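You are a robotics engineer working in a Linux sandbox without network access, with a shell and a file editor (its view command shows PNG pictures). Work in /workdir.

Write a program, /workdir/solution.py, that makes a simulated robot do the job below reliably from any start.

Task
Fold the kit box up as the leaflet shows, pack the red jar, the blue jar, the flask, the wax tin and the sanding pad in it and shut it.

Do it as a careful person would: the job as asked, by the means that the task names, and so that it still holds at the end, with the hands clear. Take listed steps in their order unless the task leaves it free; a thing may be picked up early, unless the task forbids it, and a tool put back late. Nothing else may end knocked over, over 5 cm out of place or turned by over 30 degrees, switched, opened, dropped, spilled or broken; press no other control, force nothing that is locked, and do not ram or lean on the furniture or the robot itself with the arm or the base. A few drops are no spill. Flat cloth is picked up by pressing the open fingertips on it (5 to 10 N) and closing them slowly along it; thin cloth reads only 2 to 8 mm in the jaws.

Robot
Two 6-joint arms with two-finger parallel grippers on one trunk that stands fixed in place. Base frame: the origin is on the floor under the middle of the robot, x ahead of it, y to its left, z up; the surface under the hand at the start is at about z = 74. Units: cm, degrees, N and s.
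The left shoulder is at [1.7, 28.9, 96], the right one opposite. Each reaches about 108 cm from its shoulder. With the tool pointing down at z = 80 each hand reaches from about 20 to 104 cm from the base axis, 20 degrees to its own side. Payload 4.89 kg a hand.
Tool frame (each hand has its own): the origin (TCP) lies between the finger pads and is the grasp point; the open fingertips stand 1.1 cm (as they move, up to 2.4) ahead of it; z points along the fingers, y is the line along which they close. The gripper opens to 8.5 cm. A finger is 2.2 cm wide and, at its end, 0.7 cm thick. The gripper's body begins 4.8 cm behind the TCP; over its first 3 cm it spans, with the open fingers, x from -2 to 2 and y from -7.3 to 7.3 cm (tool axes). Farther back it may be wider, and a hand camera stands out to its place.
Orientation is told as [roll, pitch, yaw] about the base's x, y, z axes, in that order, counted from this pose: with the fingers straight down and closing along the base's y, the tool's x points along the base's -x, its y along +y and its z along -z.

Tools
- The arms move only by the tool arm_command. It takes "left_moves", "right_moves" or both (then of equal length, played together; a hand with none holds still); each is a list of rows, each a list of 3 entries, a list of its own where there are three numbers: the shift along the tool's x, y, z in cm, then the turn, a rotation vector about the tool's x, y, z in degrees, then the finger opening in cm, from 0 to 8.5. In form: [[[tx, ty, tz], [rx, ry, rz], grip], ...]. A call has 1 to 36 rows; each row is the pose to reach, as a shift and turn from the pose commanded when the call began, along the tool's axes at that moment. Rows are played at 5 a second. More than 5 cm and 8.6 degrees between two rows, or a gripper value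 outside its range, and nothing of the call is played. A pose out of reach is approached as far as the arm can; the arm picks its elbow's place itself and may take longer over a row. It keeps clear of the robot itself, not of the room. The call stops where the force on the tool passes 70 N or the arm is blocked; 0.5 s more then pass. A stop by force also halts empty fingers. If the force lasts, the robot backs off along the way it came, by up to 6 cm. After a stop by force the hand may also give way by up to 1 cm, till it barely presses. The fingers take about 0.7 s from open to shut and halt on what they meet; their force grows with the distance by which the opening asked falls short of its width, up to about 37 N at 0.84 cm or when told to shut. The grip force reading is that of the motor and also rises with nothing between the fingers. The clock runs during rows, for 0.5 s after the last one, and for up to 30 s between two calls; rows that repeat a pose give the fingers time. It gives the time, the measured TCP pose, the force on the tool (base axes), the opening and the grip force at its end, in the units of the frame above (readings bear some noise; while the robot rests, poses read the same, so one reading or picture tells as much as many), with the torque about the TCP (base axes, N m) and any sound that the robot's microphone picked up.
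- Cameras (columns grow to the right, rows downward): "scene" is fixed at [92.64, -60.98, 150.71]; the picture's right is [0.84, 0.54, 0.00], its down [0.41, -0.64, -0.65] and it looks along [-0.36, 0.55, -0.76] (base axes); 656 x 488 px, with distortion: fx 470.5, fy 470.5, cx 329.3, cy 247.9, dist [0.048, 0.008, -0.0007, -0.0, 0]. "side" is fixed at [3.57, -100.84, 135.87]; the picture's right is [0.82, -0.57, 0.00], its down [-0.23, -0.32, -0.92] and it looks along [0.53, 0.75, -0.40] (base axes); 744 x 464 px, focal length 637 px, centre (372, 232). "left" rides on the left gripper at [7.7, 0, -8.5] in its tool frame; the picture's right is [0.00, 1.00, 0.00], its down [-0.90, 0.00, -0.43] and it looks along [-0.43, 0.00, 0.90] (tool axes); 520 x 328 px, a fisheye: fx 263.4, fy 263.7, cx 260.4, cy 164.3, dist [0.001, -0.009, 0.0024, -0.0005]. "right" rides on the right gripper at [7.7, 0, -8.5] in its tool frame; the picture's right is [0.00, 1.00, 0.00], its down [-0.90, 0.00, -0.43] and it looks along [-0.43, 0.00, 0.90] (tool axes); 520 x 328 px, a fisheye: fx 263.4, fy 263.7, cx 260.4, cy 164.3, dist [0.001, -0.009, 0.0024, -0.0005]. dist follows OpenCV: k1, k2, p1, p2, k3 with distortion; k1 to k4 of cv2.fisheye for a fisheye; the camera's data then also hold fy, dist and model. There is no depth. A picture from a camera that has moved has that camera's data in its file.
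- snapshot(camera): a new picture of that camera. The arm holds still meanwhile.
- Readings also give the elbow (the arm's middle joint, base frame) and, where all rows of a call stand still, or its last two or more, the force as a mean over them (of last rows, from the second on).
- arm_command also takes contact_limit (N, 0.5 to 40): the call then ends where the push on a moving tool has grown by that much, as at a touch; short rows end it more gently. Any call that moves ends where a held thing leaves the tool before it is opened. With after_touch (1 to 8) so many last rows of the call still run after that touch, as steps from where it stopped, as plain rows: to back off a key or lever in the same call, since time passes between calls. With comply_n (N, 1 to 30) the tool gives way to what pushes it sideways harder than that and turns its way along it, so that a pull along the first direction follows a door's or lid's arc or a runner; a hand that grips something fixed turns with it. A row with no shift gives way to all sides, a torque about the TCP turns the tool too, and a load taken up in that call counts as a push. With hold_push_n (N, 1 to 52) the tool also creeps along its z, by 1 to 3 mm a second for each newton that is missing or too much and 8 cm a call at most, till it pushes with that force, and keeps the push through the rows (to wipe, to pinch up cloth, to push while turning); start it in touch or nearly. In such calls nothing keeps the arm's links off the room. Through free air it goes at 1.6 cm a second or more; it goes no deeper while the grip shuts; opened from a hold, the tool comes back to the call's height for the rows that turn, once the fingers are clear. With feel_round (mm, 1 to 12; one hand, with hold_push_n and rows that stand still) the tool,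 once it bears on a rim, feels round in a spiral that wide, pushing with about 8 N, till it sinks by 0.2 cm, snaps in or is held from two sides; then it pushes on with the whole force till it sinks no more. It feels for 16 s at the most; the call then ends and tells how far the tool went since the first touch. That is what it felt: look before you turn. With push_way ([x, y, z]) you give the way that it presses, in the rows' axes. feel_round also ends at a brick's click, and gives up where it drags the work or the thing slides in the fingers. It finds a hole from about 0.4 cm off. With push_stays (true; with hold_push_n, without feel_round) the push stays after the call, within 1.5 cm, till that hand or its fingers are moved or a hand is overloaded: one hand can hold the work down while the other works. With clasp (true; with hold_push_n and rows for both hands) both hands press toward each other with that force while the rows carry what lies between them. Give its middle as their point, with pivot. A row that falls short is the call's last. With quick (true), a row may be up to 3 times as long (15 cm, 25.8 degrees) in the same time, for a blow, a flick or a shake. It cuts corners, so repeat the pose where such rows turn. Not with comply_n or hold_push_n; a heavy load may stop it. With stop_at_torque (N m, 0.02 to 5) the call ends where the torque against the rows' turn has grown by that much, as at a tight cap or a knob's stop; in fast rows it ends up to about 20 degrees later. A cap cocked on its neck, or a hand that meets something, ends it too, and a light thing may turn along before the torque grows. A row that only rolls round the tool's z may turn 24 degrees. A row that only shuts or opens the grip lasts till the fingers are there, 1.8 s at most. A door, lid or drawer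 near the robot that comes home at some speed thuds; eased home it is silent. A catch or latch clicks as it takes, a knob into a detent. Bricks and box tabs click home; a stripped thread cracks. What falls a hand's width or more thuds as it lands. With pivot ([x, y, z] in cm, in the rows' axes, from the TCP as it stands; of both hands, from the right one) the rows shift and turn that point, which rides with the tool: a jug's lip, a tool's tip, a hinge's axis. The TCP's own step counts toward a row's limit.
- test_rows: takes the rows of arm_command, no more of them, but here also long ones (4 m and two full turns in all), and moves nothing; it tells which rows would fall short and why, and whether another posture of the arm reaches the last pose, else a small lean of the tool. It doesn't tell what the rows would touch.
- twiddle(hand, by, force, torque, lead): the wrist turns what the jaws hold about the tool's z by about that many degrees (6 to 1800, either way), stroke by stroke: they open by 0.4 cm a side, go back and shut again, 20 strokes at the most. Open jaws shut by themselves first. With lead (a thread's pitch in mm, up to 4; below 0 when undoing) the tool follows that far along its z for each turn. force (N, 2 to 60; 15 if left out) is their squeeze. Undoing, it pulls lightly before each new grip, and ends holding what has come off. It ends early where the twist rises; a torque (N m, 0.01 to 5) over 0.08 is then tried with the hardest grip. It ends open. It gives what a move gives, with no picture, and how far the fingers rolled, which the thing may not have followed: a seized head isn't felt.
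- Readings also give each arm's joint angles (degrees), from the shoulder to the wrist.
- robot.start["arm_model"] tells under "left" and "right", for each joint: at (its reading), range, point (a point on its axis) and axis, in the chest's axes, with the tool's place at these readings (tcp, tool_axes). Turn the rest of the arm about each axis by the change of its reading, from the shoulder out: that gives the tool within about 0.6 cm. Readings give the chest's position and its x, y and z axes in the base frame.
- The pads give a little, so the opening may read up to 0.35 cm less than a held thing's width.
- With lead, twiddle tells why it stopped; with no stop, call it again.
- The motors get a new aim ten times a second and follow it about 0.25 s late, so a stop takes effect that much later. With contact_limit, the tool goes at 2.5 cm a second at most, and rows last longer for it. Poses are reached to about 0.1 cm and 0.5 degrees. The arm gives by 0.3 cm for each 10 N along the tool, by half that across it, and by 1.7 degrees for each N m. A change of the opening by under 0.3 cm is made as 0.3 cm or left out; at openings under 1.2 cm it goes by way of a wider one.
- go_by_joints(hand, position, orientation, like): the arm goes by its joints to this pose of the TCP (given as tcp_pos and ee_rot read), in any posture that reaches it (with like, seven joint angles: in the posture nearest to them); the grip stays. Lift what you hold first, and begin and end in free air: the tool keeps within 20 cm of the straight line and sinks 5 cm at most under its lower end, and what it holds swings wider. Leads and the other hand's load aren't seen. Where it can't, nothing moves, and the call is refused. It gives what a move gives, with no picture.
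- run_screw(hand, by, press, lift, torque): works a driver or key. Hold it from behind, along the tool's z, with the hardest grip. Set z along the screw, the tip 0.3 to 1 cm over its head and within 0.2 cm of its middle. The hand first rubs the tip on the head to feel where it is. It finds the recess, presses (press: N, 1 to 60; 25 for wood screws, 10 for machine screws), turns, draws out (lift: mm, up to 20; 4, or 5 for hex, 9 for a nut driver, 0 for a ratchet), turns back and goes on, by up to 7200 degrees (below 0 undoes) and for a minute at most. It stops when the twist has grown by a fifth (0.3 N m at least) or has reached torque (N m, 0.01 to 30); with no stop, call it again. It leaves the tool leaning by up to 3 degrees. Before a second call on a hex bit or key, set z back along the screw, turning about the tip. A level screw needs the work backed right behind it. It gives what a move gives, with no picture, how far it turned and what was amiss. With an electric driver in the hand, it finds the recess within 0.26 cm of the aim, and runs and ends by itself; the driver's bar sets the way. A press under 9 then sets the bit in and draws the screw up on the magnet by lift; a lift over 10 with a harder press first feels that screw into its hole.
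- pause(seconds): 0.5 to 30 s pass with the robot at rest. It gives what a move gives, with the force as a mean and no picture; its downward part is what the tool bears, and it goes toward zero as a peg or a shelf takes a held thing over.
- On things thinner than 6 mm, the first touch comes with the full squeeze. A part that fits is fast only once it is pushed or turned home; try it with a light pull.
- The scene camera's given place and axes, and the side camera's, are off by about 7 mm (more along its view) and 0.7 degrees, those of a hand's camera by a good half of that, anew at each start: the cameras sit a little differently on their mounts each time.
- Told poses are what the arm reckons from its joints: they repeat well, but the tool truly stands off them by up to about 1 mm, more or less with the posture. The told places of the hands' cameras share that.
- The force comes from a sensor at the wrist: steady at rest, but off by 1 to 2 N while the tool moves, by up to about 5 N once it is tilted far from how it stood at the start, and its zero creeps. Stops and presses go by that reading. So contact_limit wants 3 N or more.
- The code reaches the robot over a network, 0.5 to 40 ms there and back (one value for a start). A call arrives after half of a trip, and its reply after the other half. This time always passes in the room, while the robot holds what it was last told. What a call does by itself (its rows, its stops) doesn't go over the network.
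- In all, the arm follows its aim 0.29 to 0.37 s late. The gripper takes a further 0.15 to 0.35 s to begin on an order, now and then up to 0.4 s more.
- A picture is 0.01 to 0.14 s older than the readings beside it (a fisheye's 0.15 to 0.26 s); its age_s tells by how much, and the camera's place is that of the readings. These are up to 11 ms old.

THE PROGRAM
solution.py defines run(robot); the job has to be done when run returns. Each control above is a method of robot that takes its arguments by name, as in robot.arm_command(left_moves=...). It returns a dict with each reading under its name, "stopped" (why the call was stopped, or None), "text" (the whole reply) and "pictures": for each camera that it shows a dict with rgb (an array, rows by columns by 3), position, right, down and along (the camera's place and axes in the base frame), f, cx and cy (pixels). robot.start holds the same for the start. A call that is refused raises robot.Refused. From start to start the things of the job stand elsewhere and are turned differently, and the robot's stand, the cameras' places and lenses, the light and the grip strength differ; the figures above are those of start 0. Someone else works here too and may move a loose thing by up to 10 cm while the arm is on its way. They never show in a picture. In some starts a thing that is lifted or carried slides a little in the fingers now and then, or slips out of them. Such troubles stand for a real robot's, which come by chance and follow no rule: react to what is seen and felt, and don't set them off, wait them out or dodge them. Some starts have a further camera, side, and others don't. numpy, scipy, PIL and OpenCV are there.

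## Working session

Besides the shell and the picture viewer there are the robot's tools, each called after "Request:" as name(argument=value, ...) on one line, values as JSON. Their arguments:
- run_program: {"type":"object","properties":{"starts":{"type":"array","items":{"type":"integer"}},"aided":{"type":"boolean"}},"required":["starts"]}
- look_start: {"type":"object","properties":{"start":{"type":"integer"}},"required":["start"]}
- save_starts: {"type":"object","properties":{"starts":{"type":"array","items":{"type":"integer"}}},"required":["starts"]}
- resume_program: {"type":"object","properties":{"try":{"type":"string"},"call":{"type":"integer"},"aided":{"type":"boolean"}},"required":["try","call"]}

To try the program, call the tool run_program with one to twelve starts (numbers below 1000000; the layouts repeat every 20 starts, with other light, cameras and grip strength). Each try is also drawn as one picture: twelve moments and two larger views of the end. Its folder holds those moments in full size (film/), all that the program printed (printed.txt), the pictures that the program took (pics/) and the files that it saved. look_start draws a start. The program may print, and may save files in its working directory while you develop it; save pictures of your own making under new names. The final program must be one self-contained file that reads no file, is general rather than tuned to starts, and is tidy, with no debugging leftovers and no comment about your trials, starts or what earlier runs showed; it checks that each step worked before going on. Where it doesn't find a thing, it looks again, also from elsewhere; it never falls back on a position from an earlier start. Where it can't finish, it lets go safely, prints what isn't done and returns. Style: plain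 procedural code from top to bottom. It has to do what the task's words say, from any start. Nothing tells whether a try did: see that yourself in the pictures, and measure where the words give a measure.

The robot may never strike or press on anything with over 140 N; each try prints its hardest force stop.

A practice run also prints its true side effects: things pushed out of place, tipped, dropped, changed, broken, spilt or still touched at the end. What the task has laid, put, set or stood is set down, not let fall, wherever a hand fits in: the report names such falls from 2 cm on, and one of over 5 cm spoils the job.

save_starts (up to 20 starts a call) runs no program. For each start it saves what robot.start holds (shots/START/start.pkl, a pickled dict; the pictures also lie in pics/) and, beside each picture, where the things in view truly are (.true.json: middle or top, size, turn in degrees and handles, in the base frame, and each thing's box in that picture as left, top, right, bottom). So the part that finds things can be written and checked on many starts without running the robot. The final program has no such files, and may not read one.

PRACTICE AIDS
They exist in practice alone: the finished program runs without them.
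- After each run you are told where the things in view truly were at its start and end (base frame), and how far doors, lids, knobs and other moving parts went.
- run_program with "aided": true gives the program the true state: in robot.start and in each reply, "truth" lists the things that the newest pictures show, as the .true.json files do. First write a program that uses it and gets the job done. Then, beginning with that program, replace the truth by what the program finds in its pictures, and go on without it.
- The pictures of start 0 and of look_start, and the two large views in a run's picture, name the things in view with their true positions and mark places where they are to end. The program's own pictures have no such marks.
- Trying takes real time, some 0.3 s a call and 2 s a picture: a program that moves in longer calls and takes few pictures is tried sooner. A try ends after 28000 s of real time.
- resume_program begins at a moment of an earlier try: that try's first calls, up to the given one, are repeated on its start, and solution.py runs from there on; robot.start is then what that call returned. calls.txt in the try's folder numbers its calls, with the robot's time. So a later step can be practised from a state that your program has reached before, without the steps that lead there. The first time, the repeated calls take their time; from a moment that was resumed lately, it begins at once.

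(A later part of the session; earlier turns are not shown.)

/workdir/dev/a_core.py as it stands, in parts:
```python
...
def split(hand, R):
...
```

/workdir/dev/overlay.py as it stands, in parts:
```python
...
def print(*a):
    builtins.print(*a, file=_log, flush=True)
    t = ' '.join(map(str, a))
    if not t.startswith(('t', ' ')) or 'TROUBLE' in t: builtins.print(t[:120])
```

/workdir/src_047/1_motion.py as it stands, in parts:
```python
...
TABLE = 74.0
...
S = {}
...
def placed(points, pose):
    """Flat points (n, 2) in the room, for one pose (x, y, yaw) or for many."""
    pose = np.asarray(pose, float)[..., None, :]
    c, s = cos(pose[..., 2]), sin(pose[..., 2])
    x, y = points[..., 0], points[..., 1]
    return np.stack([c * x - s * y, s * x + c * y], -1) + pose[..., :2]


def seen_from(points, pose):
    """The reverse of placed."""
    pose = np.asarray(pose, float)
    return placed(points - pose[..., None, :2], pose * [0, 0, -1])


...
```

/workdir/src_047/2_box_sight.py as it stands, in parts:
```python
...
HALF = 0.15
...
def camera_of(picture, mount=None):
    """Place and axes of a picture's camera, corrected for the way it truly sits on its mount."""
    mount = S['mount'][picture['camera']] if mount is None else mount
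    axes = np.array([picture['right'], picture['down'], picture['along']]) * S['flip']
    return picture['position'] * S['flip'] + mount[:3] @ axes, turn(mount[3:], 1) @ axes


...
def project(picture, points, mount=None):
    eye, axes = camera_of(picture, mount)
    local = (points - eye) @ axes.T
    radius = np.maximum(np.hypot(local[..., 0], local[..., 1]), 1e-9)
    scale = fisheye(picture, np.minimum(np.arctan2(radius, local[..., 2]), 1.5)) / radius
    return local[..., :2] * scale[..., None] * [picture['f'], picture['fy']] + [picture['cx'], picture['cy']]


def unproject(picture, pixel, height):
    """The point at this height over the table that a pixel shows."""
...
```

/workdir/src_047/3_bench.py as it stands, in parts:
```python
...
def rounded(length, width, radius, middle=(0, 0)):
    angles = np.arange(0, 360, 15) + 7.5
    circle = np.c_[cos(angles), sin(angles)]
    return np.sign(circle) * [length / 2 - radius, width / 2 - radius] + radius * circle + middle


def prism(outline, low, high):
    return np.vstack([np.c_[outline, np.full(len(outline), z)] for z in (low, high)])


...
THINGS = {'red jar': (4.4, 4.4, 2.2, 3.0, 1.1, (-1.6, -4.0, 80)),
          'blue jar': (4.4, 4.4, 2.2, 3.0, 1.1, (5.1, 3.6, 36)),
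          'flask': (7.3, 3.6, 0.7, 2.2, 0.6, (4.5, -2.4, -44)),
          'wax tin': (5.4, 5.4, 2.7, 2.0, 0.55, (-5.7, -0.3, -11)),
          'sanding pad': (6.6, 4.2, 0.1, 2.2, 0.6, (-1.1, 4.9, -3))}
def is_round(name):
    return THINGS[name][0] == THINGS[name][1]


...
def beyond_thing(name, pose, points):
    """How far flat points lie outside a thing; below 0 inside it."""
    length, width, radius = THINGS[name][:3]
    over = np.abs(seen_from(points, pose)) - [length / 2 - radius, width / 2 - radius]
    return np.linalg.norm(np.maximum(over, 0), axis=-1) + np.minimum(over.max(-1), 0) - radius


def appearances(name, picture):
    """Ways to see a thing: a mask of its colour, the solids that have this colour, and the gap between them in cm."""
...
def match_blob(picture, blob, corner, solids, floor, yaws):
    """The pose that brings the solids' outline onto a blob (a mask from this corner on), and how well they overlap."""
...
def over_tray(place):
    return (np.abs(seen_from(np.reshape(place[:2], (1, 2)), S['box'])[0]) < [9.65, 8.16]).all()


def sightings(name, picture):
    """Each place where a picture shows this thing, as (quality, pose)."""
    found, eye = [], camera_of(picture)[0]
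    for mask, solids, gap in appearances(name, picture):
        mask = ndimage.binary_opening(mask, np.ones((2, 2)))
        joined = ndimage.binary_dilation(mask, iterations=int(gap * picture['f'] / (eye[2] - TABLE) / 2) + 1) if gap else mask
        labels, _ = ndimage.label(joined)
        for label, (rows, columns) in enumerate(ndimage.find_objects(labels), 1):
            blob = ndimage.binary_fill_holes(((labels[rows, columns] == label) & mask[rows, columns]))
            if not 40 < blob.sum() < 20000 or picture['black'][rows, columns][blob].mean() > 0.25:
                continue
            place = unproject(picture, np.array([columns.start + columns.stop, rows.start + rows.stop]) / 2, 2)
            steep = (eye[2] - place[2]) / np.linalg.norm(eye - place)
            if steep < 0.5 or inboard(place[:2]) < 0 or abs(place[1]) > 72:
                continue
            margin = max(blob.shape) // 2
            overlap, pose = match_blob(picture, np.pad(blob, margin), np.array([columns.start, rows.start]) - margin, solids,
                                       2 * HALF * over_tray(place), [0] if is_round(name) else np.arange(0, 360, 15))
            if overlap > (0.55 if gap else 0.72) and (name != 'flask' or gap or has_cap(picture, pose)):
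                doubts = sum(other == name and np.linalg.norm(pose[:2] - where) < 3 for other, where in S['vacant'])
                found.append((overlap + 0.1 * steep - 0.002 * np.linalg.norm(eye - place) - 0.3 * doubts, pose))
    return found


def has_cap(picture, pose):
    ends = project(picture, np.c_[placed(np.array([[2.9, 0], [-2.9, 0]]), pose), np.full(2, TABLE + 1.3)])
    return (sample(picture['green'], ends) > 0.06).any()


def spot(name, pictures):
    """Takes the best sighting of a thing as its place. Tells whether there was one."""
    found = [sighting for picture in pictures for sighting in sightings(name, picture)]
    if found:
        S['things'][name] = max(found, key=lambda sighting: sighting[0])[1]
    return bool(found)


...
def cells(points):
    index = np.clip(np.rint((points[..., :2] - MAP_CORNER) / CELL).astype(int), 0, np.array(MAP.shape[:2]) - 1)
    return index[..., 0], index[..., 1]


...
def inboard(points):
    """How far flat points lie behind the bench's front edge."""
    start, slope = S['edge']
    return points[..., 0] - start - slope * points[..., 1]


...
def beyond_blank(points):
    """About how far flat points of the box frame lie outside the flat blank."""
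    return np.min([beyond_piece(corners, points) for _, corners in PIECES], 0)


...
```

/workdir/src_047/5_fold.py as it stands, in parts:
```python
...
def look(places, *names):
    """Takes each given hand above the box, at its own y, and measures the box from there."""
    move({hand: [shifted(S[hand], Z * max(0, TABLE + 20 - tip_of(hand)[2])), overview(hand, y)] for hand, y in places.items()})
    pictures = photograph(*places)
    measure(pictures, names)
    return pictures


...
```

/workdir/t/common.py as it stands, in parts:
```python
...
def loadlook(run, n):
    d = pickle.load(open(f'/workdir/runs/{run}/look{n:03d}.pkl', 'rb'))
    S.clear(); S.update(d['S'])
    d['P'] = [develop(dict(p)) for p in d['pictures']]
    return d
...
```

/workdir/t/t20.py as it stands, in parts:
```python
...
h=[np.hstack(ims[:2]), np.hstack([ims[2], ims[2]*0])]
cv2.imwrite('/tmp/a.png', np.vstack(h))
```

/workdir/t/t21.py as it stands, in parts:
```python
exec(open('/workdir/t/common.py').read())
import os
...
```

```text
t771 take_hold TROUBLE cannot find the wax tin ['[ 9.27 27.3  38.01] F[0.4 0.6 0.1]', '[ 10.39 -20.72  37.92] F[ 0.  -0.
Taking the wax tin: cannot find the wax tin.
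t809 take_hold TROUBLE cannot find the wax tin ['[ 9.39 27.41 37.99] F[ 0.3  0.8 -0.3]', '[ 10.35 -20.65  38.03] F[ 0.7 
Taking the wax tin: cannot find the wax tin.
t848 take_hold TROUBLE cannot find the wax tin ['[ 9.36 27.36 37.98] F[-0.5  0.6 -1. ]', '[ 10.29 -20.56  38.  ] F[-0.1 
Taking the wax tin: cannot find the wax tin.
t888 take_hold TROUBLE cannot find the wax tin ['[ 9.27 27.34 37.86] F[ 1.1  0.5 -0.3]', '[ 10.39 -20.78  37.93] F[ 0.  
Taking the wax tin: cannot find the wax tin.
t928 take_hold TROUBLE cannot find the wax tin ['[ 9.43 27.4  38.01] F[ 0.2  0.  -0.6]', '[ 10.25 -20.62  38.03] F[ 0.1 
Taking the wax tin: cannot find the wax tin.
t928 pack TROUBLE cannot pick up the wax tin ['[ 9.43 27.4  38.01] F[ 0.2  0.  -0.6]', '[ 10.25 -20.62  38.03] F[ 0.1  0
Trying to pack the box: cannot pick up the wax tin.
The box is folded, packed and shut.

start 61: the program ran to its end; ended at 1027 s after 616 calls; force stops 0; side effects: kit red was dropped, not set down; red jar was let fall 6 cm into its place; picture: runs/048_start61/film.png
truly, at the start (base frame, cm): kit box middle [64.6, -5.5, 74.1], turned -7.0 degrees; red jar middle [59.2, -33.4, 75.5], turned 49.0 degrees; kit box inside top [64.7, -5.3, 74.3], turned -7.0 degrees; blue jar middle [77.0, -31.5, 75.5], turned 126.0 degrees; flask middle [46.6, -39.8, 75.1], turned 41.0 degrees; wax tin middle [69.4, 39.1, 75.0], turned -144.0 degrees; sanding pad middle [52.0, 31.2, 75.1], turned -171.0 degrees; kit box inner wall middle [62.4, -22.4, 74.1], turned to -0.0 degrees (shut 90.0, open 0.0); kit box wall top middle [62.8, -19.4, 74.1], turned to -0.0 degrees (shut 90.0, open 0.0); kit box left lid wing middle [56.2, 17.5, 74.1], turned to 0.0 degrees (shut 90.0, open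 0.0); kit box front wall middle [63.2, -16.3, 74.1], turned to -0.0 degrees (shut 90.0, open 0.0); kit box right front ear middle [75.5, -17.7, 74.1], turned to -0.0 degrees (shut 90.0, open 0.0); kit box left back ear middle [53.7, 6.8, 74.1], turned to 0.0 degrees (shut 90.0, open 0.0); kit box lid middle [67.4, 15.7, 74.1], turned to 0.0 degrees (shut 90.0, open 0.0); kit box lid flap middle [68.7, 25.5, 74.1], turned to 0.0 degrees (shut 90.0, open 0.0); kit box back wall middle [66.1, 5.4, 74.1], turned to -0.0 degrees (shut 90.0, open 0.0)
truly, at the end (base frame, cm): kit box middle [64.3, -5.3, 74.1], turned -8.0 degrees; red jar middle [60.5, -20.3, 75.5], turned -120.0 degrees; kit box inside top [64.4, -5.1, 74.3], turned -8.0 degrees; blue jar middle [69.6, -2.3, 75.8], turned 154.0 degrees; flask middle [68.5, -8.1, 75.4], turned -51.0 degrees; wax tin middle [58.7, -4.8, 75.3], turned -162.0 degrees; sanding pad middle [63.8, -0.6, 75.4], turned 170.0 degrees; yellow dish middle [47.5, 62.0, 74.7], turned -90.0 degrees; scrap tray middle [66.5, -63.0, 75.6], turned -90.0 degrees; kit box wall top middle [63.3, -13.0, 79.6], turned to 91.2 degrees (shut 90.0, open 0.0); folded blue t-shirt middle [68.7, 66.7, 77.1], turned -89.0 degrees; kit box left front ear middle [56.7, -12.1, 76.9], turned to 89.6 degrees (shut 90.0, open 0.0); kit box front wall middle [63.2, -13.4, 76.9], turned to 89.5 degrees (shut 90.0, open 0.0); folded blue t-shirt middle [67.9, 65.9, 75.0], turned -91.0 degrees; kit box inner wall middle [63.3, -12.7, 76.9], turned to 88.1 degrees (shut 90.0, open 0.0); kit box lid flap middle [63.4, -12.3, 77.2], turned to 87.7 degrees (shut 90.0, open 0.0)
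truly, parts that move: kit box inner wall turns from 90 (shut) to 0 (open) degrees: -0 at the start, -0 to 99.6 on the way, 88.1 at the end; kit box wall top turns from 90 (shut) to 0 (open) degrees: -0 at the start, -0 to 97.8 on the way, 91.2 at the end; kit box left lid wing turns from 90 (shut) to 0 (open) degrees: 0 at the start, 0 to 164.5 on the way, 95.8 at the end; kit box front wall turns from 90 (shut) to 0 (open) degrees: -0 at the start, -0 to 90.5 on the way, 89.5 at the end; kit box right front ear turns from 90 (shut) to 0 (open) degrees: -0 at the start, -47.9 to 149.2 on the way, 89.6 at the end; kit box left back ear turns from 90 (shut) to 0 (open) degrees: 0 at the start, -62.9 to 154.3 on the way, 89.5 at the end; kit box lid turns from 90 (shut) to 0 (open) degrees: 0 at the start, 0 to 92.2 on the way, 92.2 at the end; kit box lid flap turns from 90 (shut) to 0 (open) degrees: 0 at the start, -11.2 to 108.7 on the way, 87.7 at the end
The red jar slipped out of the fingers.
t603 take_hold TROUBLE cannot find the red jar ['[ 9.83 30.48 37.97] F[-0.4 -0.4  0.5]', '[ 16.2  -17.18  37.91] F[0.6 0
Taking the red jar: cannot find the red jar.
t638 take_hold TROUBLE cannot find the red jar ['[ 9.85 30.52 37.97] F[-0.7 -0.1  0.8]', '[ 16.06 -16.97  37.89] F[0.3 0
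Taking the red jar: cannot find the red jar.
t674 take_hold TROUBLE cannot find the red jar ['[ 9.84 30.45 37.93] F[-0.9  0.1  0.5]', '[ 16.11 -17.1   38.03] F[0.4 0
Taking the red jar: cannot find the red jar.
t714 take_hold TROUBLE cannot find the red jar ['[ 9.9  30.49 37.93] F[-0.5 -0.2  0.4]', '[ 16.1  -17.05  37.88] F[-0.3 
Taking the red jar: cannot find the red jar.
t752 take_hold TROUBLE cannot find the red jar ['[ 9.91 30.38 38.02] F[-0.5 -0.3  0.2]', '[ 16.11 -17.11  38.11] F[0.2 0
Taking the red jar: cannot find the red jar.
t788 take_hold TROUBLE cannot find the red jar ['[ 9.85 30.54 38.07] F[-0.8  0.1  0.8]', '[ 16.12 -17.12  37.96] F[ 0.6 
Taking the red jar: cannot find the red jar.
t788 pack TROUBLE cannot pick up the red jar ['[ 9.85 30.54 38.07] F[-0.8  0.1  0.8]', '[ 16.12 -17.12  37.96] F[ 0.6 -0
Trying to pack the box: cannot pick up the red jar.
The sanding pad slipped out of the fingers.
The box is folded, packed and shut.

start 62: the program ran to its end; ended at 1067 s after 638 calls; force stops 0; side effects: blue jar was let fall 4 cm into its place; sanding pad was let fall 3 cm into its place; picture: runs/048_start62/film.png
truly, at the start (base frame, cm): kit box middle [64.9, -7.9, 74.1], turned 0.0 degrees; red jar middle [53.6, -31.9, 75.5], turned -5.0 degrees; kit box inside top [64.9, -7.8, 74.3], turned 0.0 degrees; blue jar middle [74.5, -32.0, 75.5], turned 148.0 degrees; flask middle [63.7, -41.5, 75.1], turned 104.0 degrees; wax tin middle [59.8, 42.1, 75.0], turned 55.0 degrees; sanding pad middle [87.1, 36.9, 75.1], turned 71.0 degrees; kit box inner wall middle [64.8, -25.0, 74.1], turned to -0.0 degrees (shut 90.0, open 0.0); kit box left lid wing middle [53.6, 13.8, 74.1], turned to 0.0 degrees (shut 90.0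, open 0.0); kit box wall top middle [64.8, -21.9, 74.1], turned to -0.0 degrees (shut 90.0, open 0.0); kit box left front ear middle [52.4, -18.7, 74.1], turned to -0.0 degrees (shut 90.0, open 0.0); kit box left back ear middle [52.5, 2.8, 74.1], turned to 0.0 degrees (shut 90.0, open 0.0); kit box lid middle [64.9, 13.4, 74.1], turned to 0.0 degrees (shut 90.0, open 0.0); kit box front wall middle [64.8, -18.9, 74.1], turned to -0.0 degrees (shut 90.0, open 0.0); kit box back wall middle [64.9, 3.0, 74.1], turned to -0.0 degrees (shut 90.0, open 0.0); kit box lid flap middle [64.9, 23.3, 74.1], turned to 0.0 degrees (shut 90.0, open 0.0)
truly, at the end (base frame, cm): kit box middle [64.2, -7.4, 74.1], turned 0.0 degrees; red jar middle [62.7, -11.5, 75.8], turned 68.0 degrees; kit box inside top [64.2, -7.3, 74.3], turned 0.0 degrees; blue jar middle [69.2, -3.8, 75.8], turned -125.0 degrees; flask middle [68.9, -9.7, 75.4], turned 136.0 degrees; wax tin middle [58.7, -7.7, 75.3], turned 43.0 degrees; sanding pad middle [72.1, -3.0, 79.9], turned 0.0 degrees; kit box lid flap middle [64.2, 16.0, 89.9], turned to 56.5 degrees (shut 90.0, open 0.0); kit box right lid wing middle [73.1, 9.7, 84.1], turned to 96.4 degrees (shut 90.0, open 0.0); kit box wall top middle [64.2, -15.3, 79.6], turned to 93.7 degrees (shut 90.0, open 0.0); kit box lid middle [64.2, 10.9, 82.4], turned to 13.0 degrees (shut 90.0, open 0.0); kit box left lid wing middle [55.2, 9.7, 84.1], turned to 95.6 degrees (shut 90.0, open 0.0); kit box front wall middle [64.2, -15.6, 76.9], turned to 89.5 degrees (shut 90.0, open 0.0); kit box right front ear middle [71.0, -15.3, 76.9], turned to 89.6 degrees (shut 90.0, open 0.0); kit box inner wall middle [64.2, -14.9, 76.9], turned to 85.6 degrees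 (shut 90.0, open 0.0); kit box left front ear middle [57.5, -15.3, 76.9], turned to 89.6 degrees (shut 90.0, open 0.0)
truly, parts that move: kit box inner wall turns from 90 (shut) to 0 (open) degrees: -0 at the start, -0 to 109.2 on the way, 85.6 at the end; kit box left lid wing turns from 90 (shut) to 0 (open) degrees: 0 at the start, 0 to 165.1 on the way, 95.6 at the end; kit box wall top turns from 90 (shut) to 0 (open) degrees: -0 at the start, -0 to 97.8 on the way, 93.7 at the end; kit box left front ear turns from 90 (shut) to 0 (open) degrees: -0 at the start, -59.2 to 150.2 on the way, 89.6 at the end; kit box left back ear turns from 90 (shut) to 0 (open) degrees: 0 at the start, -59.1 to 150.4 on the way, 85.5 at the end; kit box lid turns from 90 (shut) to 0 (open) degrees: 0 at the start, 0 to 13 on the way, 13 at the end; kit box front wall turns from 90 (shut) to 0 (open) degrees: -0 at the start, -0 to 90.5 on the way, 89.5 at the end; kit box back wall turns from 90 (shut) to 0 (open) degrees: -0 at the start, -0 to 90.5 on the way, 31.2 at the end
The red jar slipped out of the fingers.
The blue jar slipped out of the fingers.
The sanding pad slipped out of the fingers.
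t842 pack TROUBLE cannot pick up the sanding pad ['[-11.91  49.59  30.05] F[-0.3  0.5 -1. ]', '[ 7.9  -0.3  21.94] F[ 0.
Trying to pack the box: cannot pick up the sanding pad.
t910 pack TROUBLE cannot pick up the sanding pad ['[-12.13  49.49  29.97] F[-0.2  0.2 -1.4]', '[ 8.62  4.35 21.95] F[ 0.
Trying to pack the box: cannot pick up the sanding pad.
t979 pack TROUBLE cannot pick up the sanding pad ['[-12.    49.53  30.03] F[-0.9  0.4 -0.6]', '[ 8.56  4.44 21.95] F[ 0.
Trying to pack the box: cannot pick up the sanding pad.
t1067 pack TROUBLE cannot pick up the sanding pad ['[ 3.91 43.48 37.93] F[-0.3  0.1 -0.7]', '[  3.57 -28.6   37.99] F[-0
Trying to pack the box: cannot pick up the sanding pad.
t1067 carry_out TROUBLE could not pack the box ['[ 3.91 43.48 37.93] F[-0.3  0.1 -0.7]', '[  3.57 -28.6   37.99] F[-0.1 
Giving up: could not pack the box. Still to do: pack the box, shut the box.

start 63: the program ran to its end; ended at 1498 s after 961 calls; force stops 0; side effects: red jar was let fall 5 cm into its place; wax tin was let fall 4 cm into its place; picture: runs/048_start63/film.png
truly, at the start (base frame, cm): kit box middle [73.9, -4.6, 74.1], turned 1.0 degrees; red jar middle [62.1, -27.2, 75.5], turned 17.0 degrees; kit box inside top [73.9, -4.4, 74.3], turned 1.0 degrees; blue jar middle [91.2, -28.6, 75.5], turned -21.0 degrees; flask middle [76.5, -38.5, 75.1], turned 17.0 degrees; wax tin middle [60.6, 43.4, 75.0], turned -139.0 degrees; sanding pad middle [70.5, 35.8, 75.1], turned -177.0 degrees; kit box inner wall middle [74.1, -21.7, 74.1], turned to -0.0 degrees (shut 90.0, open 0.0); kit box left lid wing middle [62.2, 16.9, 74.1], turned to 0.0 degrees (shut 90.0, open 0.0); kit box left front ear middle [61.6, -15.5, 74.1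], turned to -0.0 degrees (shut 90.0, open 0.0); kit box wall top middle [74.0, -18.6, 74.1], turned to -0.0 degrees (shut 90.0, open 0.0); kit box left back ear middle [61.3, 6.0, 74.1], turned to 0.0 degrees (shut 90.0, open 0.0); kit box front wall middle [74.0, -15.5, 74.1], turned to -0.0 degrees (shut 90.0, open 0.0); scrap tray middle [76.5, -58.0, 75.6], turned -90.0 degrees; kit box lid middle [73.6, 16.7, 74.1], turned to 0.0 degrees (shut 90.0, open 0.0); kit box left side middle [61.4, -4.8, 74.1], turned to 0.0 degrees (shut 90.0, open 0.0)
truly, at the end (base frame, cm): kit box middle [69.6, -3.6, 74.1], turned 8.0 degrees; red jar middle [67.9, -8.3, 76.5], turned 133.0 degrees; kit box inside top [69.6, -3.4, 74.3], turned 8.0 degrees; blue jar middle [73.8, 1.1, 75.8], turned 42.0 degrees; flask middle [74.2, -5.2, 75.4], turned -36.0 degrees; wax tin middle [76.4, -3.2, 76.8], turned -144.0 degrees; sanding pad middle [74.1, 40.1, 75.1], turned 180.0 degrees; kit box lid flap middle [66.6, 19.0, 90.4], turned to 56.7 degrees (shut 90.0, open 0.0); kit box right lid wing middle [76.4, 14.3, 84.3], turned to 94.3 degrees (shut 90.0, open 0.0); kit box lid middle [67.2, 14.4, 82.6], turned to 16.9 degrees (shut 90.0, open 0.0); kit box wall top middle [70.7, -11.3, 79.6], turned to 94.5 degrees (shut 90.0, open 0.0); kit box left lid wing middle [58.5, 11.9, 84.3], turned to 95.6 degrees (shut 90.0, open 0.0); kit box right front ear middle [77.3, -10.4, 76.9], turned to 89.6 degrees (shut 90.0, open 0.0); kit box front wall middle [70.7, -11.7, 76.9], turned to 89.5 degrees (shut 90.0, open 0.0); kit box inner wall middle [70.6, -11.0, 76.9], turned to 84.7 degrees (shut 90.0, open 0.0); kit box left front ear middle [64.0, -12.2, 76.9], turned to 89.6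 degrees (shut 90.0, open 0.0)
truly, parts that move: kit box inner wall turns from 90 (shut) to 0 (open) degrees: -0 at the start, -0 to 108.2 on the way, 84.7 at the end; kit box left lid wing turns from 90 (shut) to 0 (open) degrees: 0 at the start, 0 to 165.1 on the way, 95.6 at the end; kit box left front ear turns from 90 (shut) to 0 (open) degrees: -0 at the start, -55.3 to 150.4 on the way, 89.6 at the end; kit box wall top turns from 90 (shut) to 0 (open) degrees: -0 at the start, -0 to 98.4 on the way, 94.5 at the end; kit box left back ear turns from 90 (shut) to 0 (open) degrees: 0 at the start, -55.3 to 151.2 on the way, 85.9 at the end; kit box front wall turns from 90 (shut) to 0 (open) degrees: -0 at the start, -0 to 90.5 on the way, 89.5 at the end; kit box lid turns from 90 (shut) to 0 (open) degrees: 0 at the start, 0 to 16.9 on the way, 16.9 at the end; kit box left side turns from 90 (shut) to 0 (open) degrees: 0 at the start, 0 to 153.9 on the way, 89.9 at the end
Trying to raise the sides: the far side does not stay folded.
The red jar slipped out of the fingers.
t772 take_hold TROUBLE cannot find the red jar ['[11.96 26.1  37.97] F[-0.1  0.1  0. ]', '[  5.68 -21.32  37.99] F[0.4 0
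Taking the red jar: cannot find the red jar.
t807 take_hold TROUBLE cannot find the red jar ['[12.09 26.23 37.97] F[-0.5  0.  -0.1]', '[  5.76 -21.44  38.06] F[-0.1 
Taking the red jar: cannot find the red jar.
t870 take_hold TROUBLE cannot find the red jar ['[12.09 26.2  38.05] F[ 0.2 -0.3 -0.7]', '[  5.72 -21.47  37.99] F[ 0.2 
Taking the red jar: cannot find the red jar.
t907 take_hold TROUBLE cannot find the red jar ['[12.08 26.2  38.02] F[-0.3  0.4 -0.5]', '[  5.71 -21.51  38.  ] F[0.7 0
Taking the red jar: cannot find the red jar.
t907 pack TROUBLE cannot pick up the red jar ['[12.08 26.2  38.02] F[-0.3  0.4 -0.5]', '[  5.71 -21.51  38.  ] F[0.7 0.2
Trying to pack the box: cannot pick up the red jar.
The blue jar slipped out of the fingers.
The wax tin slipped out of the fingers.
t1178 pack TROUBLE cannot pick up the wax tin ['[12.08 26.41 37.96] F[ 0.2  0.  -0.7]', '[  5.59 -21.23  38.04] F[0.1 0.
Trying to pack the box: cannot pick up the wax tin.
t1338 pack TROUBLE cannot pick up the wax tin ['[12.06 26.3  38.06] F[-0.7  0.3 -0.2]', '[  5.65 -21.33  38.  ] F[0.3 0.
Trying to pack the box: cannot pick up the wax tin.
t1498 pack TROUBLE cannot pick up the wax tin ['[12.09 26.31 38.  ] F[-0.5  0.7 -0.5]', '[  5.64 -21.35  38.02] F[ 0.1 -
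Trying to pack the box: cannot pick up the wax tin.
t1498 carry_out TROUBLE could not pack the box ['[12.09 26.31 38.  ] F[-0.5  0.7 -0.5]', '[  5.64 -21.35  38.02] F[ 0.1 
Giving up: could not pack the box. Still to do: pack the box, shut the box.
```

```bash
cd /workdir
grep -n "DROPPED\|things:\|STOP\|look" runs/048_start57/log.txt | tail -32 | cut -c1-210; grep -n "TROUBLE" runs/048_start57/log.txt | head -2 | cut -c1-330
```

```text
63:  t529 look27 err [ 0.12 -2.5   0.53] flap:58/58
65:  t552 look28 err [-0.03  0.08 -0.33] back:30/31
67:  t555 look29 err [-0.02  0.09 -0.34] 
70:  t590 look31 err [-0.1  -0.01 -0.12] 
71:   things: red jar [-1.6 -4.   1.8] tilt 0 (think [-1.6 -4. ])
75:  t619 look33 err [-0.08 -0.04 -0.19] 
76:   things: red jar [-1.6 -3.9  1.8] tilt 0 (think [-1.6 -4. ]); blue jar [5.  3.7 1.8] tilt 0 (think [5.  3.6])
79:t635 DROPPED flask about [ 6.05 14.75] height 14.040651327893187
82:  t640 look35 err [-0.04  0.   -0.69] lid:8/2 back:13/0 nw:103/96
83:   things: red jar [-1.6 -3.9  1.8] tilt 0 (think [-1.6 -4. ]); blue jar [5.  3.8 1.8] tilt 0 (think [5.  3.6]); flask [ 4.7 21.6  1.7] tilt 2 (think [5.4 8.5])
87:  t675 look38 err [-0.09 -0.02  0.42] nw:102/96
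88:   things: red jar [-1.6 -3.8  1.8] tilt 0 (think [-1.6 -4. ]); blue jar [5.1 3.7 1.8] tilt 0 (think [5.  3.6]); flask [ 4.3 -2.2  1.4] tilt 0 (think [ 4.5 -2.3])
92:  t707 look40 err [ 0.01  0.12 -0.11] 
93:   things: red jar [-1.7 -4.   1.8] tilt 0 (think [-1.6 -4. ]); blue jar [4.9 3.6 1.8] tilt 0 (think [5.  3.6]); flask [ 4.3 -2.3  1.4] tilt 0 (think [ 4.5 -2.3]); wax tin [-5.8 -0.5  1.3] tilt 0 (think [-5.
96:t724 DROPPED sanding pad about [-1.1   4.78] height 7.799999999999997
99:  t729 look42 err [ 0.    0.12 -0.11] 
100:   things: red jar [-1.7 -4.   1.8] tilt 0 (think [-1.6 -4. ]); blue jar [5.  3.6 1.8] tilt 0 (think [5.  3.6]); flask [ 4.3 -2.3  1.4] tilt 0 (think [ 4.  -1.8]); wax tin [-5.8 -0.5  1.3] tilt 0 (think [-5
103:  t760 look44 err [-0.07  0.04 -0.25] 
104:   things: red jar [-1.6 -3.9  1.8] tilt 0 (think [-1.6 -4. ]); blue jar [5.  3.7 1.8] tilt 0 (think [5.  3.6]); flask [ 4.3 -2.2  1.4] tilt 0 (think [ 4.5 -2.3]); wax tin [-5.7 -0.5  1.3] tilt 0 (think [-5
107:  t789 look46 err [-0.06 -0.   -0.23] 
108:   things: red jar [-1.6 -3.9  1.8] tilt 0 (think [-1.6 -4. ]); blue jar [5.  3.7 1.8] tilt 0 (think [5.  3.6]); flask [ 4.3 -2.2  1.4] tilt 0 (think [ 4.  -1.7]); wax tin [-5.7 -0.4  1.3] tilt 0 (think [-5
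111:  t794 look47 err [ 0.01  0.11 -0.12] 
113:   t806 STOP stopped in row 14 (right hand): the force on the tool passed its limit at 109 N (the readings are fr
115:  t818 look48 err [ 0.    0.07 -0.32] lid:7/6 back:2/3
116:  t825 look49 err [ 0.06  0.06 -0.18] lid:8/6 back:2/3
118:   t839 STOP stopped in row 14 (right hand): the force on the tool passed its limit at 70 N (the readings are fro
120:  t851 look50 err [ 0.02  0.05 -0.12] lid:7/6 back:2/3
121:  t857 look51 err [0.05 0.05 0.01] lid:11/6 back:0/3
123:   t871 STOP stopped in row 14 (right hand): the force on the tool passed its limit at 84 N (the readings are fro
125:  t882 look52 err [0.02 0.02 0.5 ] lid:11/7 back:0/4
126:  t888 look53 err [0.02 0.04 0.58] lid:11/7 back:0/4
128:   t903 STOP stopped in row 14 (right hand): the force on the tool passed its limit at 70 N (the readings are fro
130:t910 carry_out TROUBLE could not shut the box ['[ 0.18 39.64 24.02] F[ 0.6 -0.6 -1.8]', '[ -2.94 -14.89  24.  ] F[ 1.4 -0.6 -1.4]'] box [70.9  3.   4. ] tilt 0 back=4 fbe=86 ffe=90 fs=90 fw=90 flap=58 front=90 inner=86 lid=7 nbe=86 nfe=90 ns=90 nw=96 top=93
```

View /workdir/runs/048_start57/film.png

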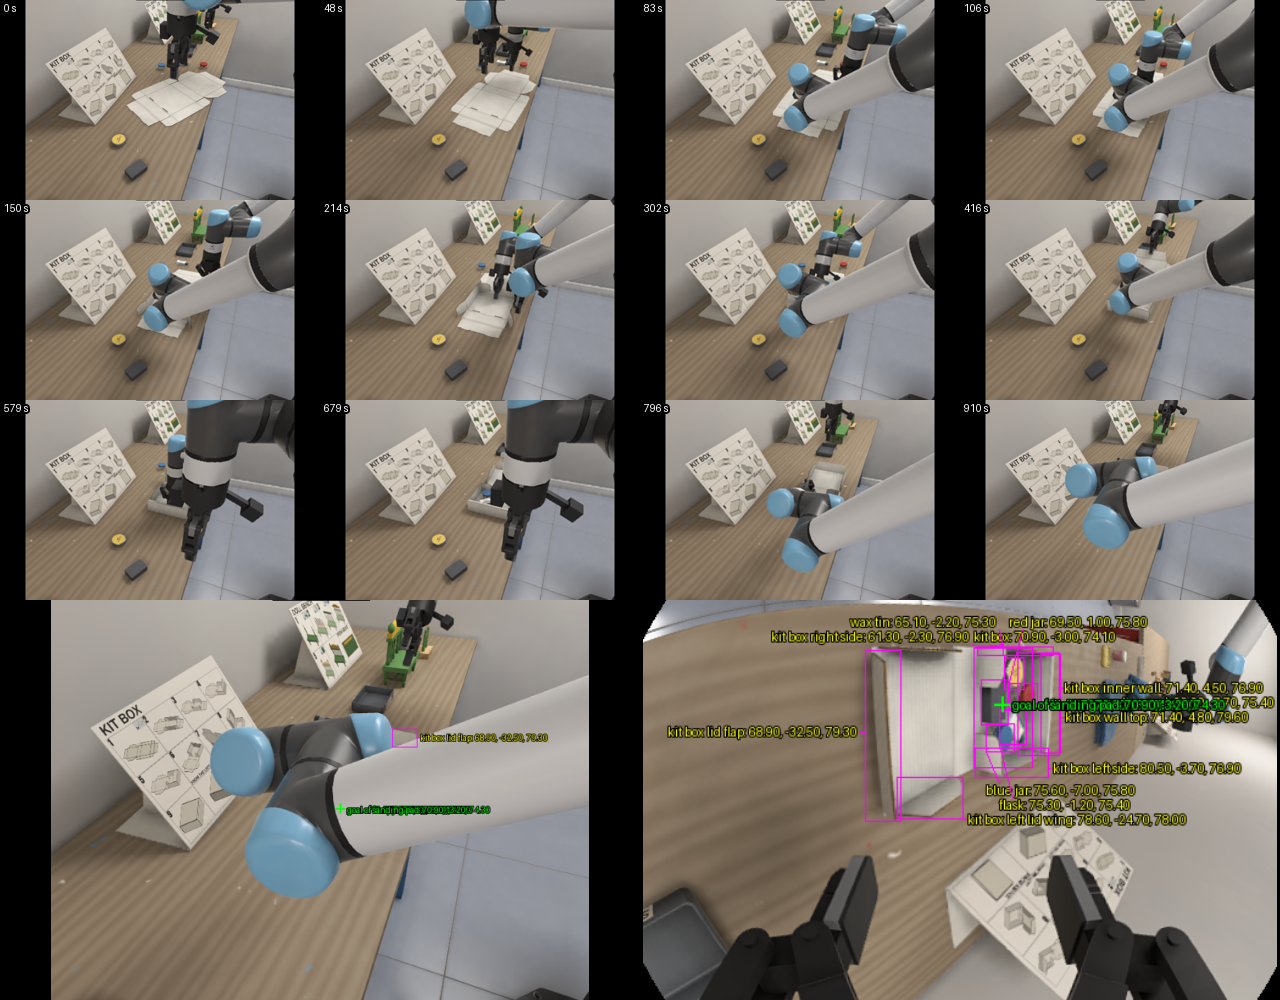

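```bash
cd /workdir; cat > t/drops.py <<'E'
import re,glob,sys
for f in sorted(glob.glob(f'/workdir/runs/{sys.argv[1]}_*/log.txt')):
    L=open(f).read().split('\n')
    for i,l in enumerate(L):
        m=re.search(r'DROPPED (.*) about \[(.*)\] height ([\d.]+)',l)
        if not m: continue
        n=m.group(1); look=None; res=''
        for k in L[i+1:i+8]:
            mm=re.search(r'look(\d+)',k)
            if mm and not look: look=mm.group(1)
            if 'things:' in k:
                r=re.search(n+r' (\[[^\]]*\] tilt \d+)',k); res=r.group(1) if r else '-'; break
        nxt=[k for k in L[i+1:] if re.search(r'(pack '+n+r'|pack TROUBLE)',k)][:1]
        print(f.split('/')[-2][-2:], 'look',look, f'{n:11s}', 'at', [round(float(x)) for x in m.group(2).split()], f'h{float(m.group(3)):.0f} ->', re.sub(' +',' ',res), 'FAIL' if not nxt or 'TROUBLE' in nxt[0] else 'ok')
E
python3 t/drops.py 048; grep -n "far side\|look1[0-9] " runs/048_start63/log.txt | head -24 | cut -c1-130
```

```text
52 look 38 flask       at [4, -2] h8 -> [ 5.4 -4. 2.1] tilt 90 FAIL
52 look 84 wax tin     at [-6, 0] h8 -> - FAIL
52 look 130 sanding pad at [-1, 5] h8 -> - ok
53 look 36 flask       at [4, -2] h8 -> [ 5.8 -4.8 2.1] tilt 90 FAIL
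53 look 82 wax tin     at [-6, 0] h8 -> [-15.6 0.3 1. ] tilt 0 ok
53 look 87 sanding pad at [2, 5] h8 -> [8. 5.4 6. ] tilt 31 FAIL
54 look 35 flask       at [5, -6] h8 -> [ 5.6 -10.5 1.1] tilt 0 FAIL
54 look 65 sanding pad at [9, 0] h7 -> [13.9 7.3 1.1] tilt 0 ok
55 look 30 red jar     at [6, -9] h7 -> [ 7.4 -10.8 1.5] tilt 0 ok
55 look 34 blue jar    at [5, 4] h8 -> [3.2 4. 1.8] tilt 180 FAIL
55 look 82 wax tin     at [0, 0] h8 -> - FAIL
56 look 36 blue jar    at [3, -3] h8 -> [ 1. -11.6 1.5] tilt 0 ok
56 look 40 flask       at [9, -5] h7 -> [ 9.7 -14.2 1.1] tilt 180 ok
56 look 44 wax tin     at [-12, 3] h8 -> [-13.4 7.3 1. ] tilt 0 ok
56 look 49 sanding pad at [-4, 4] h8 -> - ok
57 look 35 flask       at [6, 15] h14 -> [ 4.7 21.6 1.7] tilt 2 ok
57 look 42 sanding pad at [-1, 5] h8 -> [-0.9 4. 1.4] tilt 0 ok
58 look 38 flask       at [3, -5] h8 -> [ 1.1 -12.1 1.1] tilt 0 FAIL
58 look 54 wax tin     at [6, -2] h7 -> [10.9 -0.9 2.6] tilt 90 FAIL
58 look 102 sanding pad at [-2, 5] h8 -> [-1.1 4.7 1.4] tilt 0 ok
59 look 32 red jar     at [1, -7] h8 -> - FAIL
59 look 87 sanding pad at [3, 4] h8 -> - ok
60 look 35 flask       at [5, -9] h8 -> - ok
60 look 39 wax tin     at [-6, 0] h8 -> - FAIL
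61 look 30 red jar     at [-2, -4] h8 -> [ -1.7 -15.6 1.5] tilt 180 FAIL
61 look 82 sanding pad at [-12, 3] h7 -> [-15.2 10.2 1.1] tilt 0 ok
62 look 30 red jar     at [-5, -12] h7 -> - ok
62 look 35 blue jar    at [5, 4] h8 -> [ 5.2 -0.7 1.8] tilt 0 ok
62 look 47 sanding pad at [2, 5] h8 -> [8. 4.5 5.9] tilt 31 FAIL
63 look 38 red jar     at [-2, -4] h8 -> [-2.2 -4.5 2.5] tilt 88 FAIL
63 look 80 blue jar    at [9, -6] h7 -> [ 12.8 -15. 1.5] tilt 0 ok
63 look 86 wax tin     at [3, -1] h8 -> [ 6.9 -0.5 2.8] tilt 43 FAIL
14:    . t131 far side 6 12.1 0.63 -0.21 
15:    . t132 far side 14 13.3 0.71 -0.21 
16:    . t134 far side 22 10.2 0.74 -0.21 
17:    . t135 far side 30 11.0 0.91 -0.21 
19:  t178 look10 err [-0.17 -0.04  0.37] fbe:-12/0 fs:42/22 ffe:-25/0
20:  t203 look11 err [-0.07 -0.02  0.56] fbe:-18/0 fs:29/22 ffe:-26/0
21:Trying to raise the sides: the far side does not stay folded.
22:  t211 look12 err [-0.05 -0.06  0.41] nbe:-27/-27 ns:89/89 fbe:-9/0 fs:41/22 ffe:-20/0
23:  t217 look13 err [-0.07 -0.05  0.36] nbe:-27/-27 ns:89/89 fbe:-2/0 fs:46/22 ffe:-7/0
26:  t231 look14 err [-0.1  -0.04  0.35] fs:49/22 ffe:-10/0
27:  t256 look15 err [-0.2  -0.05  0.2 ] fbe:-18/0 fs:37/22 ffe:-26/0
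28:    . t266 far side 6 12.0 0.56 -0.51 
29:    . t267 far side 14 8.4 0.65 -0.51 
30:    . t268 far side 22 8.6 0.90 -0.51 
31:    . t270 far side 30 5.0 1.13 -0.51 
32:  t288 look16 err [-0.04  0.04  0.71] fs:92/92
33:  t310 look17 err [-0.07 -0.    0.27] nbe:87/87
34:  t331 look18 err [-0.07  0.    0.27] fbe:88/88
36:  t336 look19 err [ 0.01 -0.1   0.07] 
```

```bash
cd /workdir; cat > t/t22.py <<'E'
exec(open('/workdir/t/common.py').read())
cases=[(52,38,'flask'),(55,34,'blue jar'),(58,54,'wax tin'),(61,30,'red jar'),(63,38,'red jar'),(63,86,'wax tin'),(62,47,'sanding pad'),(54,35,'flask'),(60,39,'wax tin'),(55,82,'wax tin'),(59,32,'red jar'),(56,40,'flask')]
tiles=[]
for s,n,name in cases:
    best=None
    for k in range(n,n+4):
        d=loadlook(f'048_start{s}',k)
        last=pickle.load(open(f'/workdir/runs/048_start{s}/look{n+8:03d}.pkl','rb'))['true'][name] if (s,n) in((60,39),(55,82),(59,32)) else d['true'][name]
        c=np.array(last['centre'])*S['flip']
        for p in d['P']:
            q=project(p,c); dist=np.linalg.norm(camera_of(p)[0]-c)
            if 30<q[0]<490 and 25<q[1]<300 and not p['black'][int(q[1]),int(q[0])] or name=='sanding pad' and 30<q[0]<490 and 25<q[1]<300:
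                if best is None or dist<best[0]: best=(dist,p,q,last['tilt'])
    dist,p,q,tilt=best
    im=cv2.getRectSubPix(p['rgb'],(130,130),tuple(map(float,q)))
    im=cv2.resize(im[...,::-1],(260,260),interpolation=cv2.INTER_CUBIC)
    cv2.putText(im,f'{s} {name} {tilt}',(3,14),0,0.5,(0,0,255),1)
    tiles.append(im)
cv2.imwrite('/tmp/a.png',np.vstack([np.hstack(tiles[i:i+4]) for i in (0,4,8)]))
E
python3 t/t22.py
```

```text
(no output)
```

View /tmp/a.png

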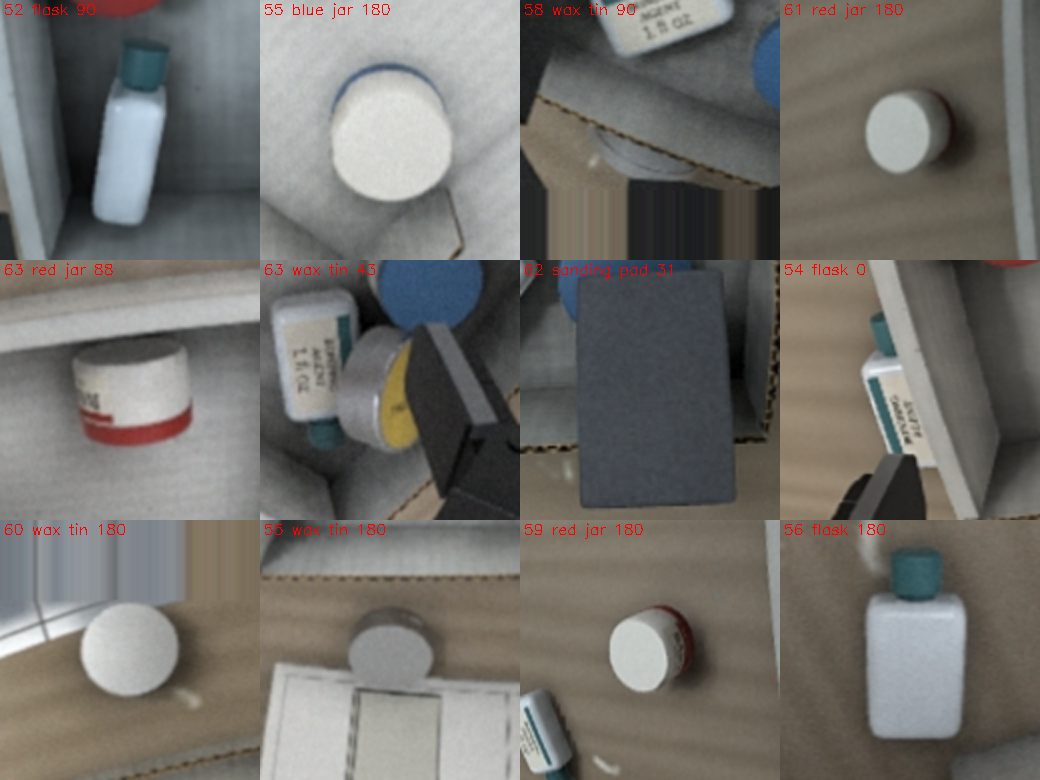

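```bash
cd /workdir
python3 - <<'E'
p='src/3_bench.py'; s=open(p).read()
old=s[s.index('def sightings(name, picture):'):s.index('def has_cap(')]
new='''def fallen_appearances(name, picture):
    """Further ways to see a thing that has fallen, each with how it lies: how high up, and whether on its side."""
    length, width, radius, height = THINGS[name][:4]
    usual = appearances(name, picture)
    whole = [prism(rounded(length, width, radius), 0, height)] if is_round(name) else usual[0][1]
    on_side = [solid[:, [0, 2, 1]] + [0, -height / 2, width / 2] for solid in whole]
    masks = [usual[-1][0] | (picture['warmth'] < 0.13) & (picture['grey'] > level) for level in np.arange(0.3, 1.5, 0.15)]
    return ([(*way, (rise, False)) for way in usual[:2] for rise in (2.4, 4.8)]
            + [(mask, solids, 0, (0, solids is on_side)) for mask in masks for solids in (whole, on_side)])


def blobs(picture, mask, gap):
    """The patches of a mask that may be things on the bench: each with a margin, its corner pixel and its place."""
    eye = camera_of(picture)[0]
    mask = ndimage.binary_opening(mask, np.ones((2, 2)))
    joined = ndimage.binary_dilation(mask, iterations=int(gap * picture['f'] / (eye[2] - TABLE) / 2) + 1) if gap else mask
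    labels, _ = ndimage.label(joined)
    for label, (rows, columns) in enumerate(ndimage.find_objects(labels), 1):
        blob = ndimage.binary_fill_holes(((labels[rows, columns] == label) & mask[rows, columns]))
        if 40 < blob.sum() < 20000 and picture['black'][rows, columns][blob].mean() < 0.25:
            place = unproject(picture, np.array([columns.start + columns.stop, rows.start + rows.stop]) / 2, 2)
            margin = max(blob.shape) // 2
            if eye[2] - place[2] > 0.5 * np.linalg.norm(eye - place) and inboard(place[:2]) > 0 and abs(place[1]) < 72:
                yield np.pad(blob, margin), np.array([columns.start, rows.start]) - margin, place


def may_have_fallen_to(name, place, rise):
    """Whether nothing else is known to be at a place, or for a raised one, whether the box is there to lie on."""
    if rise:
        return beyond_blank(seen_from(place[None, :2], S['box']))[0] < 0
    return S['room'][cells(place)] > 0.4 and all(beyond_thing(other, pose, place[None, :2])[0] > 0.3
                                                 for other, pose in S['things'].items() if other != name)


def sightings(name, picture):
    """Each place where a picture shows this thing, as (quality, pose, how it lies)."""
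    found, eye = [], camera_of(picture)[0]
    usual = [(*way, (0, False)) for way in appearances(name, picture)]
    for i, (mask, solids, gap, (rise, on_side)) in enumerate(usual + (fallen_appearances(name, picture) if name in S['fallen'] else [])):
        unusual = i >= len(usual)
        for blob, corner, place in blobs(picture, mask, gap):
            if unusual and not may_have_fallen_to(name, place, rise):
                continue
            overlap, pose = match_blob(picture, blob, corner, solids, rise + 2 * HALF * over_tray(place),
                                       [0] if is_round(name) and not on_side else np.arange(0, 360, 15))
            if overlap > (0.55 if gap else 0.78 if unusual else 0.72) and (name != 'flask' or gap or has_cap(picture, pose, rise)):
                doubts = sum(other == name and np.linalg.norm(pose[:2] - where) < 3 for other, where in S['vacant'])
                distance = np.linalg.norm(eye - place)
                quality = overlap + 0.1 * (eye[2] - place[2]) / distance - 0.002 * distance - 0.3 * doubts - 0.06 * unusual
                found.append((quality, pose, (rise, on_side)))
    return found


'''
s=s.replace(old,new)
s=s.replace('''def has_cap(picture, pose):
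    ends = project(picture, np.c_[placed(np.array([[2.9, 0], [-2.9, 0]]), pose), np.full(2, TABLE + 1.3)])''','''def has_cap(picture, pose, rise):
    ends = project(picture, np.c_[placed(np.array([[2.9, 0], [-2.9, 0]]), pose), np.full(2, TABLE + rise + 1.3)])''')
s=s.replace('''        S['things'][name] = max(found, key=lambda sighting: sighting[0])[1]''','''        _, S['things'][name], S['lying'][name] = max(found, key=lambda sighting: sighting[0])''')
open(p,'w').write(s)
E
cat > t/t23.py <<'E'
exec(open('/workdir/t/common.py').read())
cases=[(52,38,'flask'),(53,36,'flask'),(55,34,'blue jar'),(58,54,'wax tin'),(61,30,'red jar'),(63,38,'red jar'),(63,86,'wax tin'),(62,47,'sanding pad'),(53,87,'sanding pad'),(54,35,'flask'),(60,39,'wax tin'),(55,82,'wax tin'),(59,32,'red jar'),(52,84,'wax tin')]
sel=[int(a) for a in sys.argv[1:]]
for i,(s,n,name) in enumerate(cases):
    if sel and i not in sel: continue
    last=pickle.load(open(f'/workdir/runs/048_start{s}/look{n+8:03d}.pkl','rb'))['true'][name]
    out=[]; t=time.process_time()
    for k in range(n,n+8):
        d=loadlook(f'048_start{s}',k); S.update(fallen={name},lying={},vacant=[])
        tr=last if (s,n) in((60,39),(55,82),(59,32)) else d['true'][name]
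        c=np.array(tr['centre'])*S['flip']
        f=[x for p in d['P'] for x in sightings(name,p)]
        if not f: out.append('-'); continue
        q,pose,how=max(f,key=lambda x:x[0])
        out.append(f"{np.linalg.norm(pose[:2]-c[:2]):.1f}{'s' if how[1] else ''}{'^%d'%how[0] if how[0] else ''}({q*100:.0f})")
    print(i,s,name,last['tilt'],*out,f'{(time.process_time()-t)/8:.1f}s')
E
python3 t/t23.py
```

```text
Traceback (most recent call last):
  File "/workdir/t/t23.py", line 12, in <module>
    f=[x for p in d['P'] for x in sightings(name,p)]
                                  ~~~~~~~~~^^^^^^^^
  File "/workdir/src/3_bench.py", line 137, in sightings
    if unusual and not may_have_fallen_to(name, place, rise):
                       ~~~~~~~~~~~~~~~~~~^^^^^^^^^^^^^^^^^^^
  File "/workdir/src/3_bench.py", line 126, in may_have_fallen_to
    return S['room'][cells(place)] > 0.4 and all(beyond_thing(other, pose, place[None, :2])[0] > 0.3
           ~^^^^^^^^
KeyError: 'room'
```

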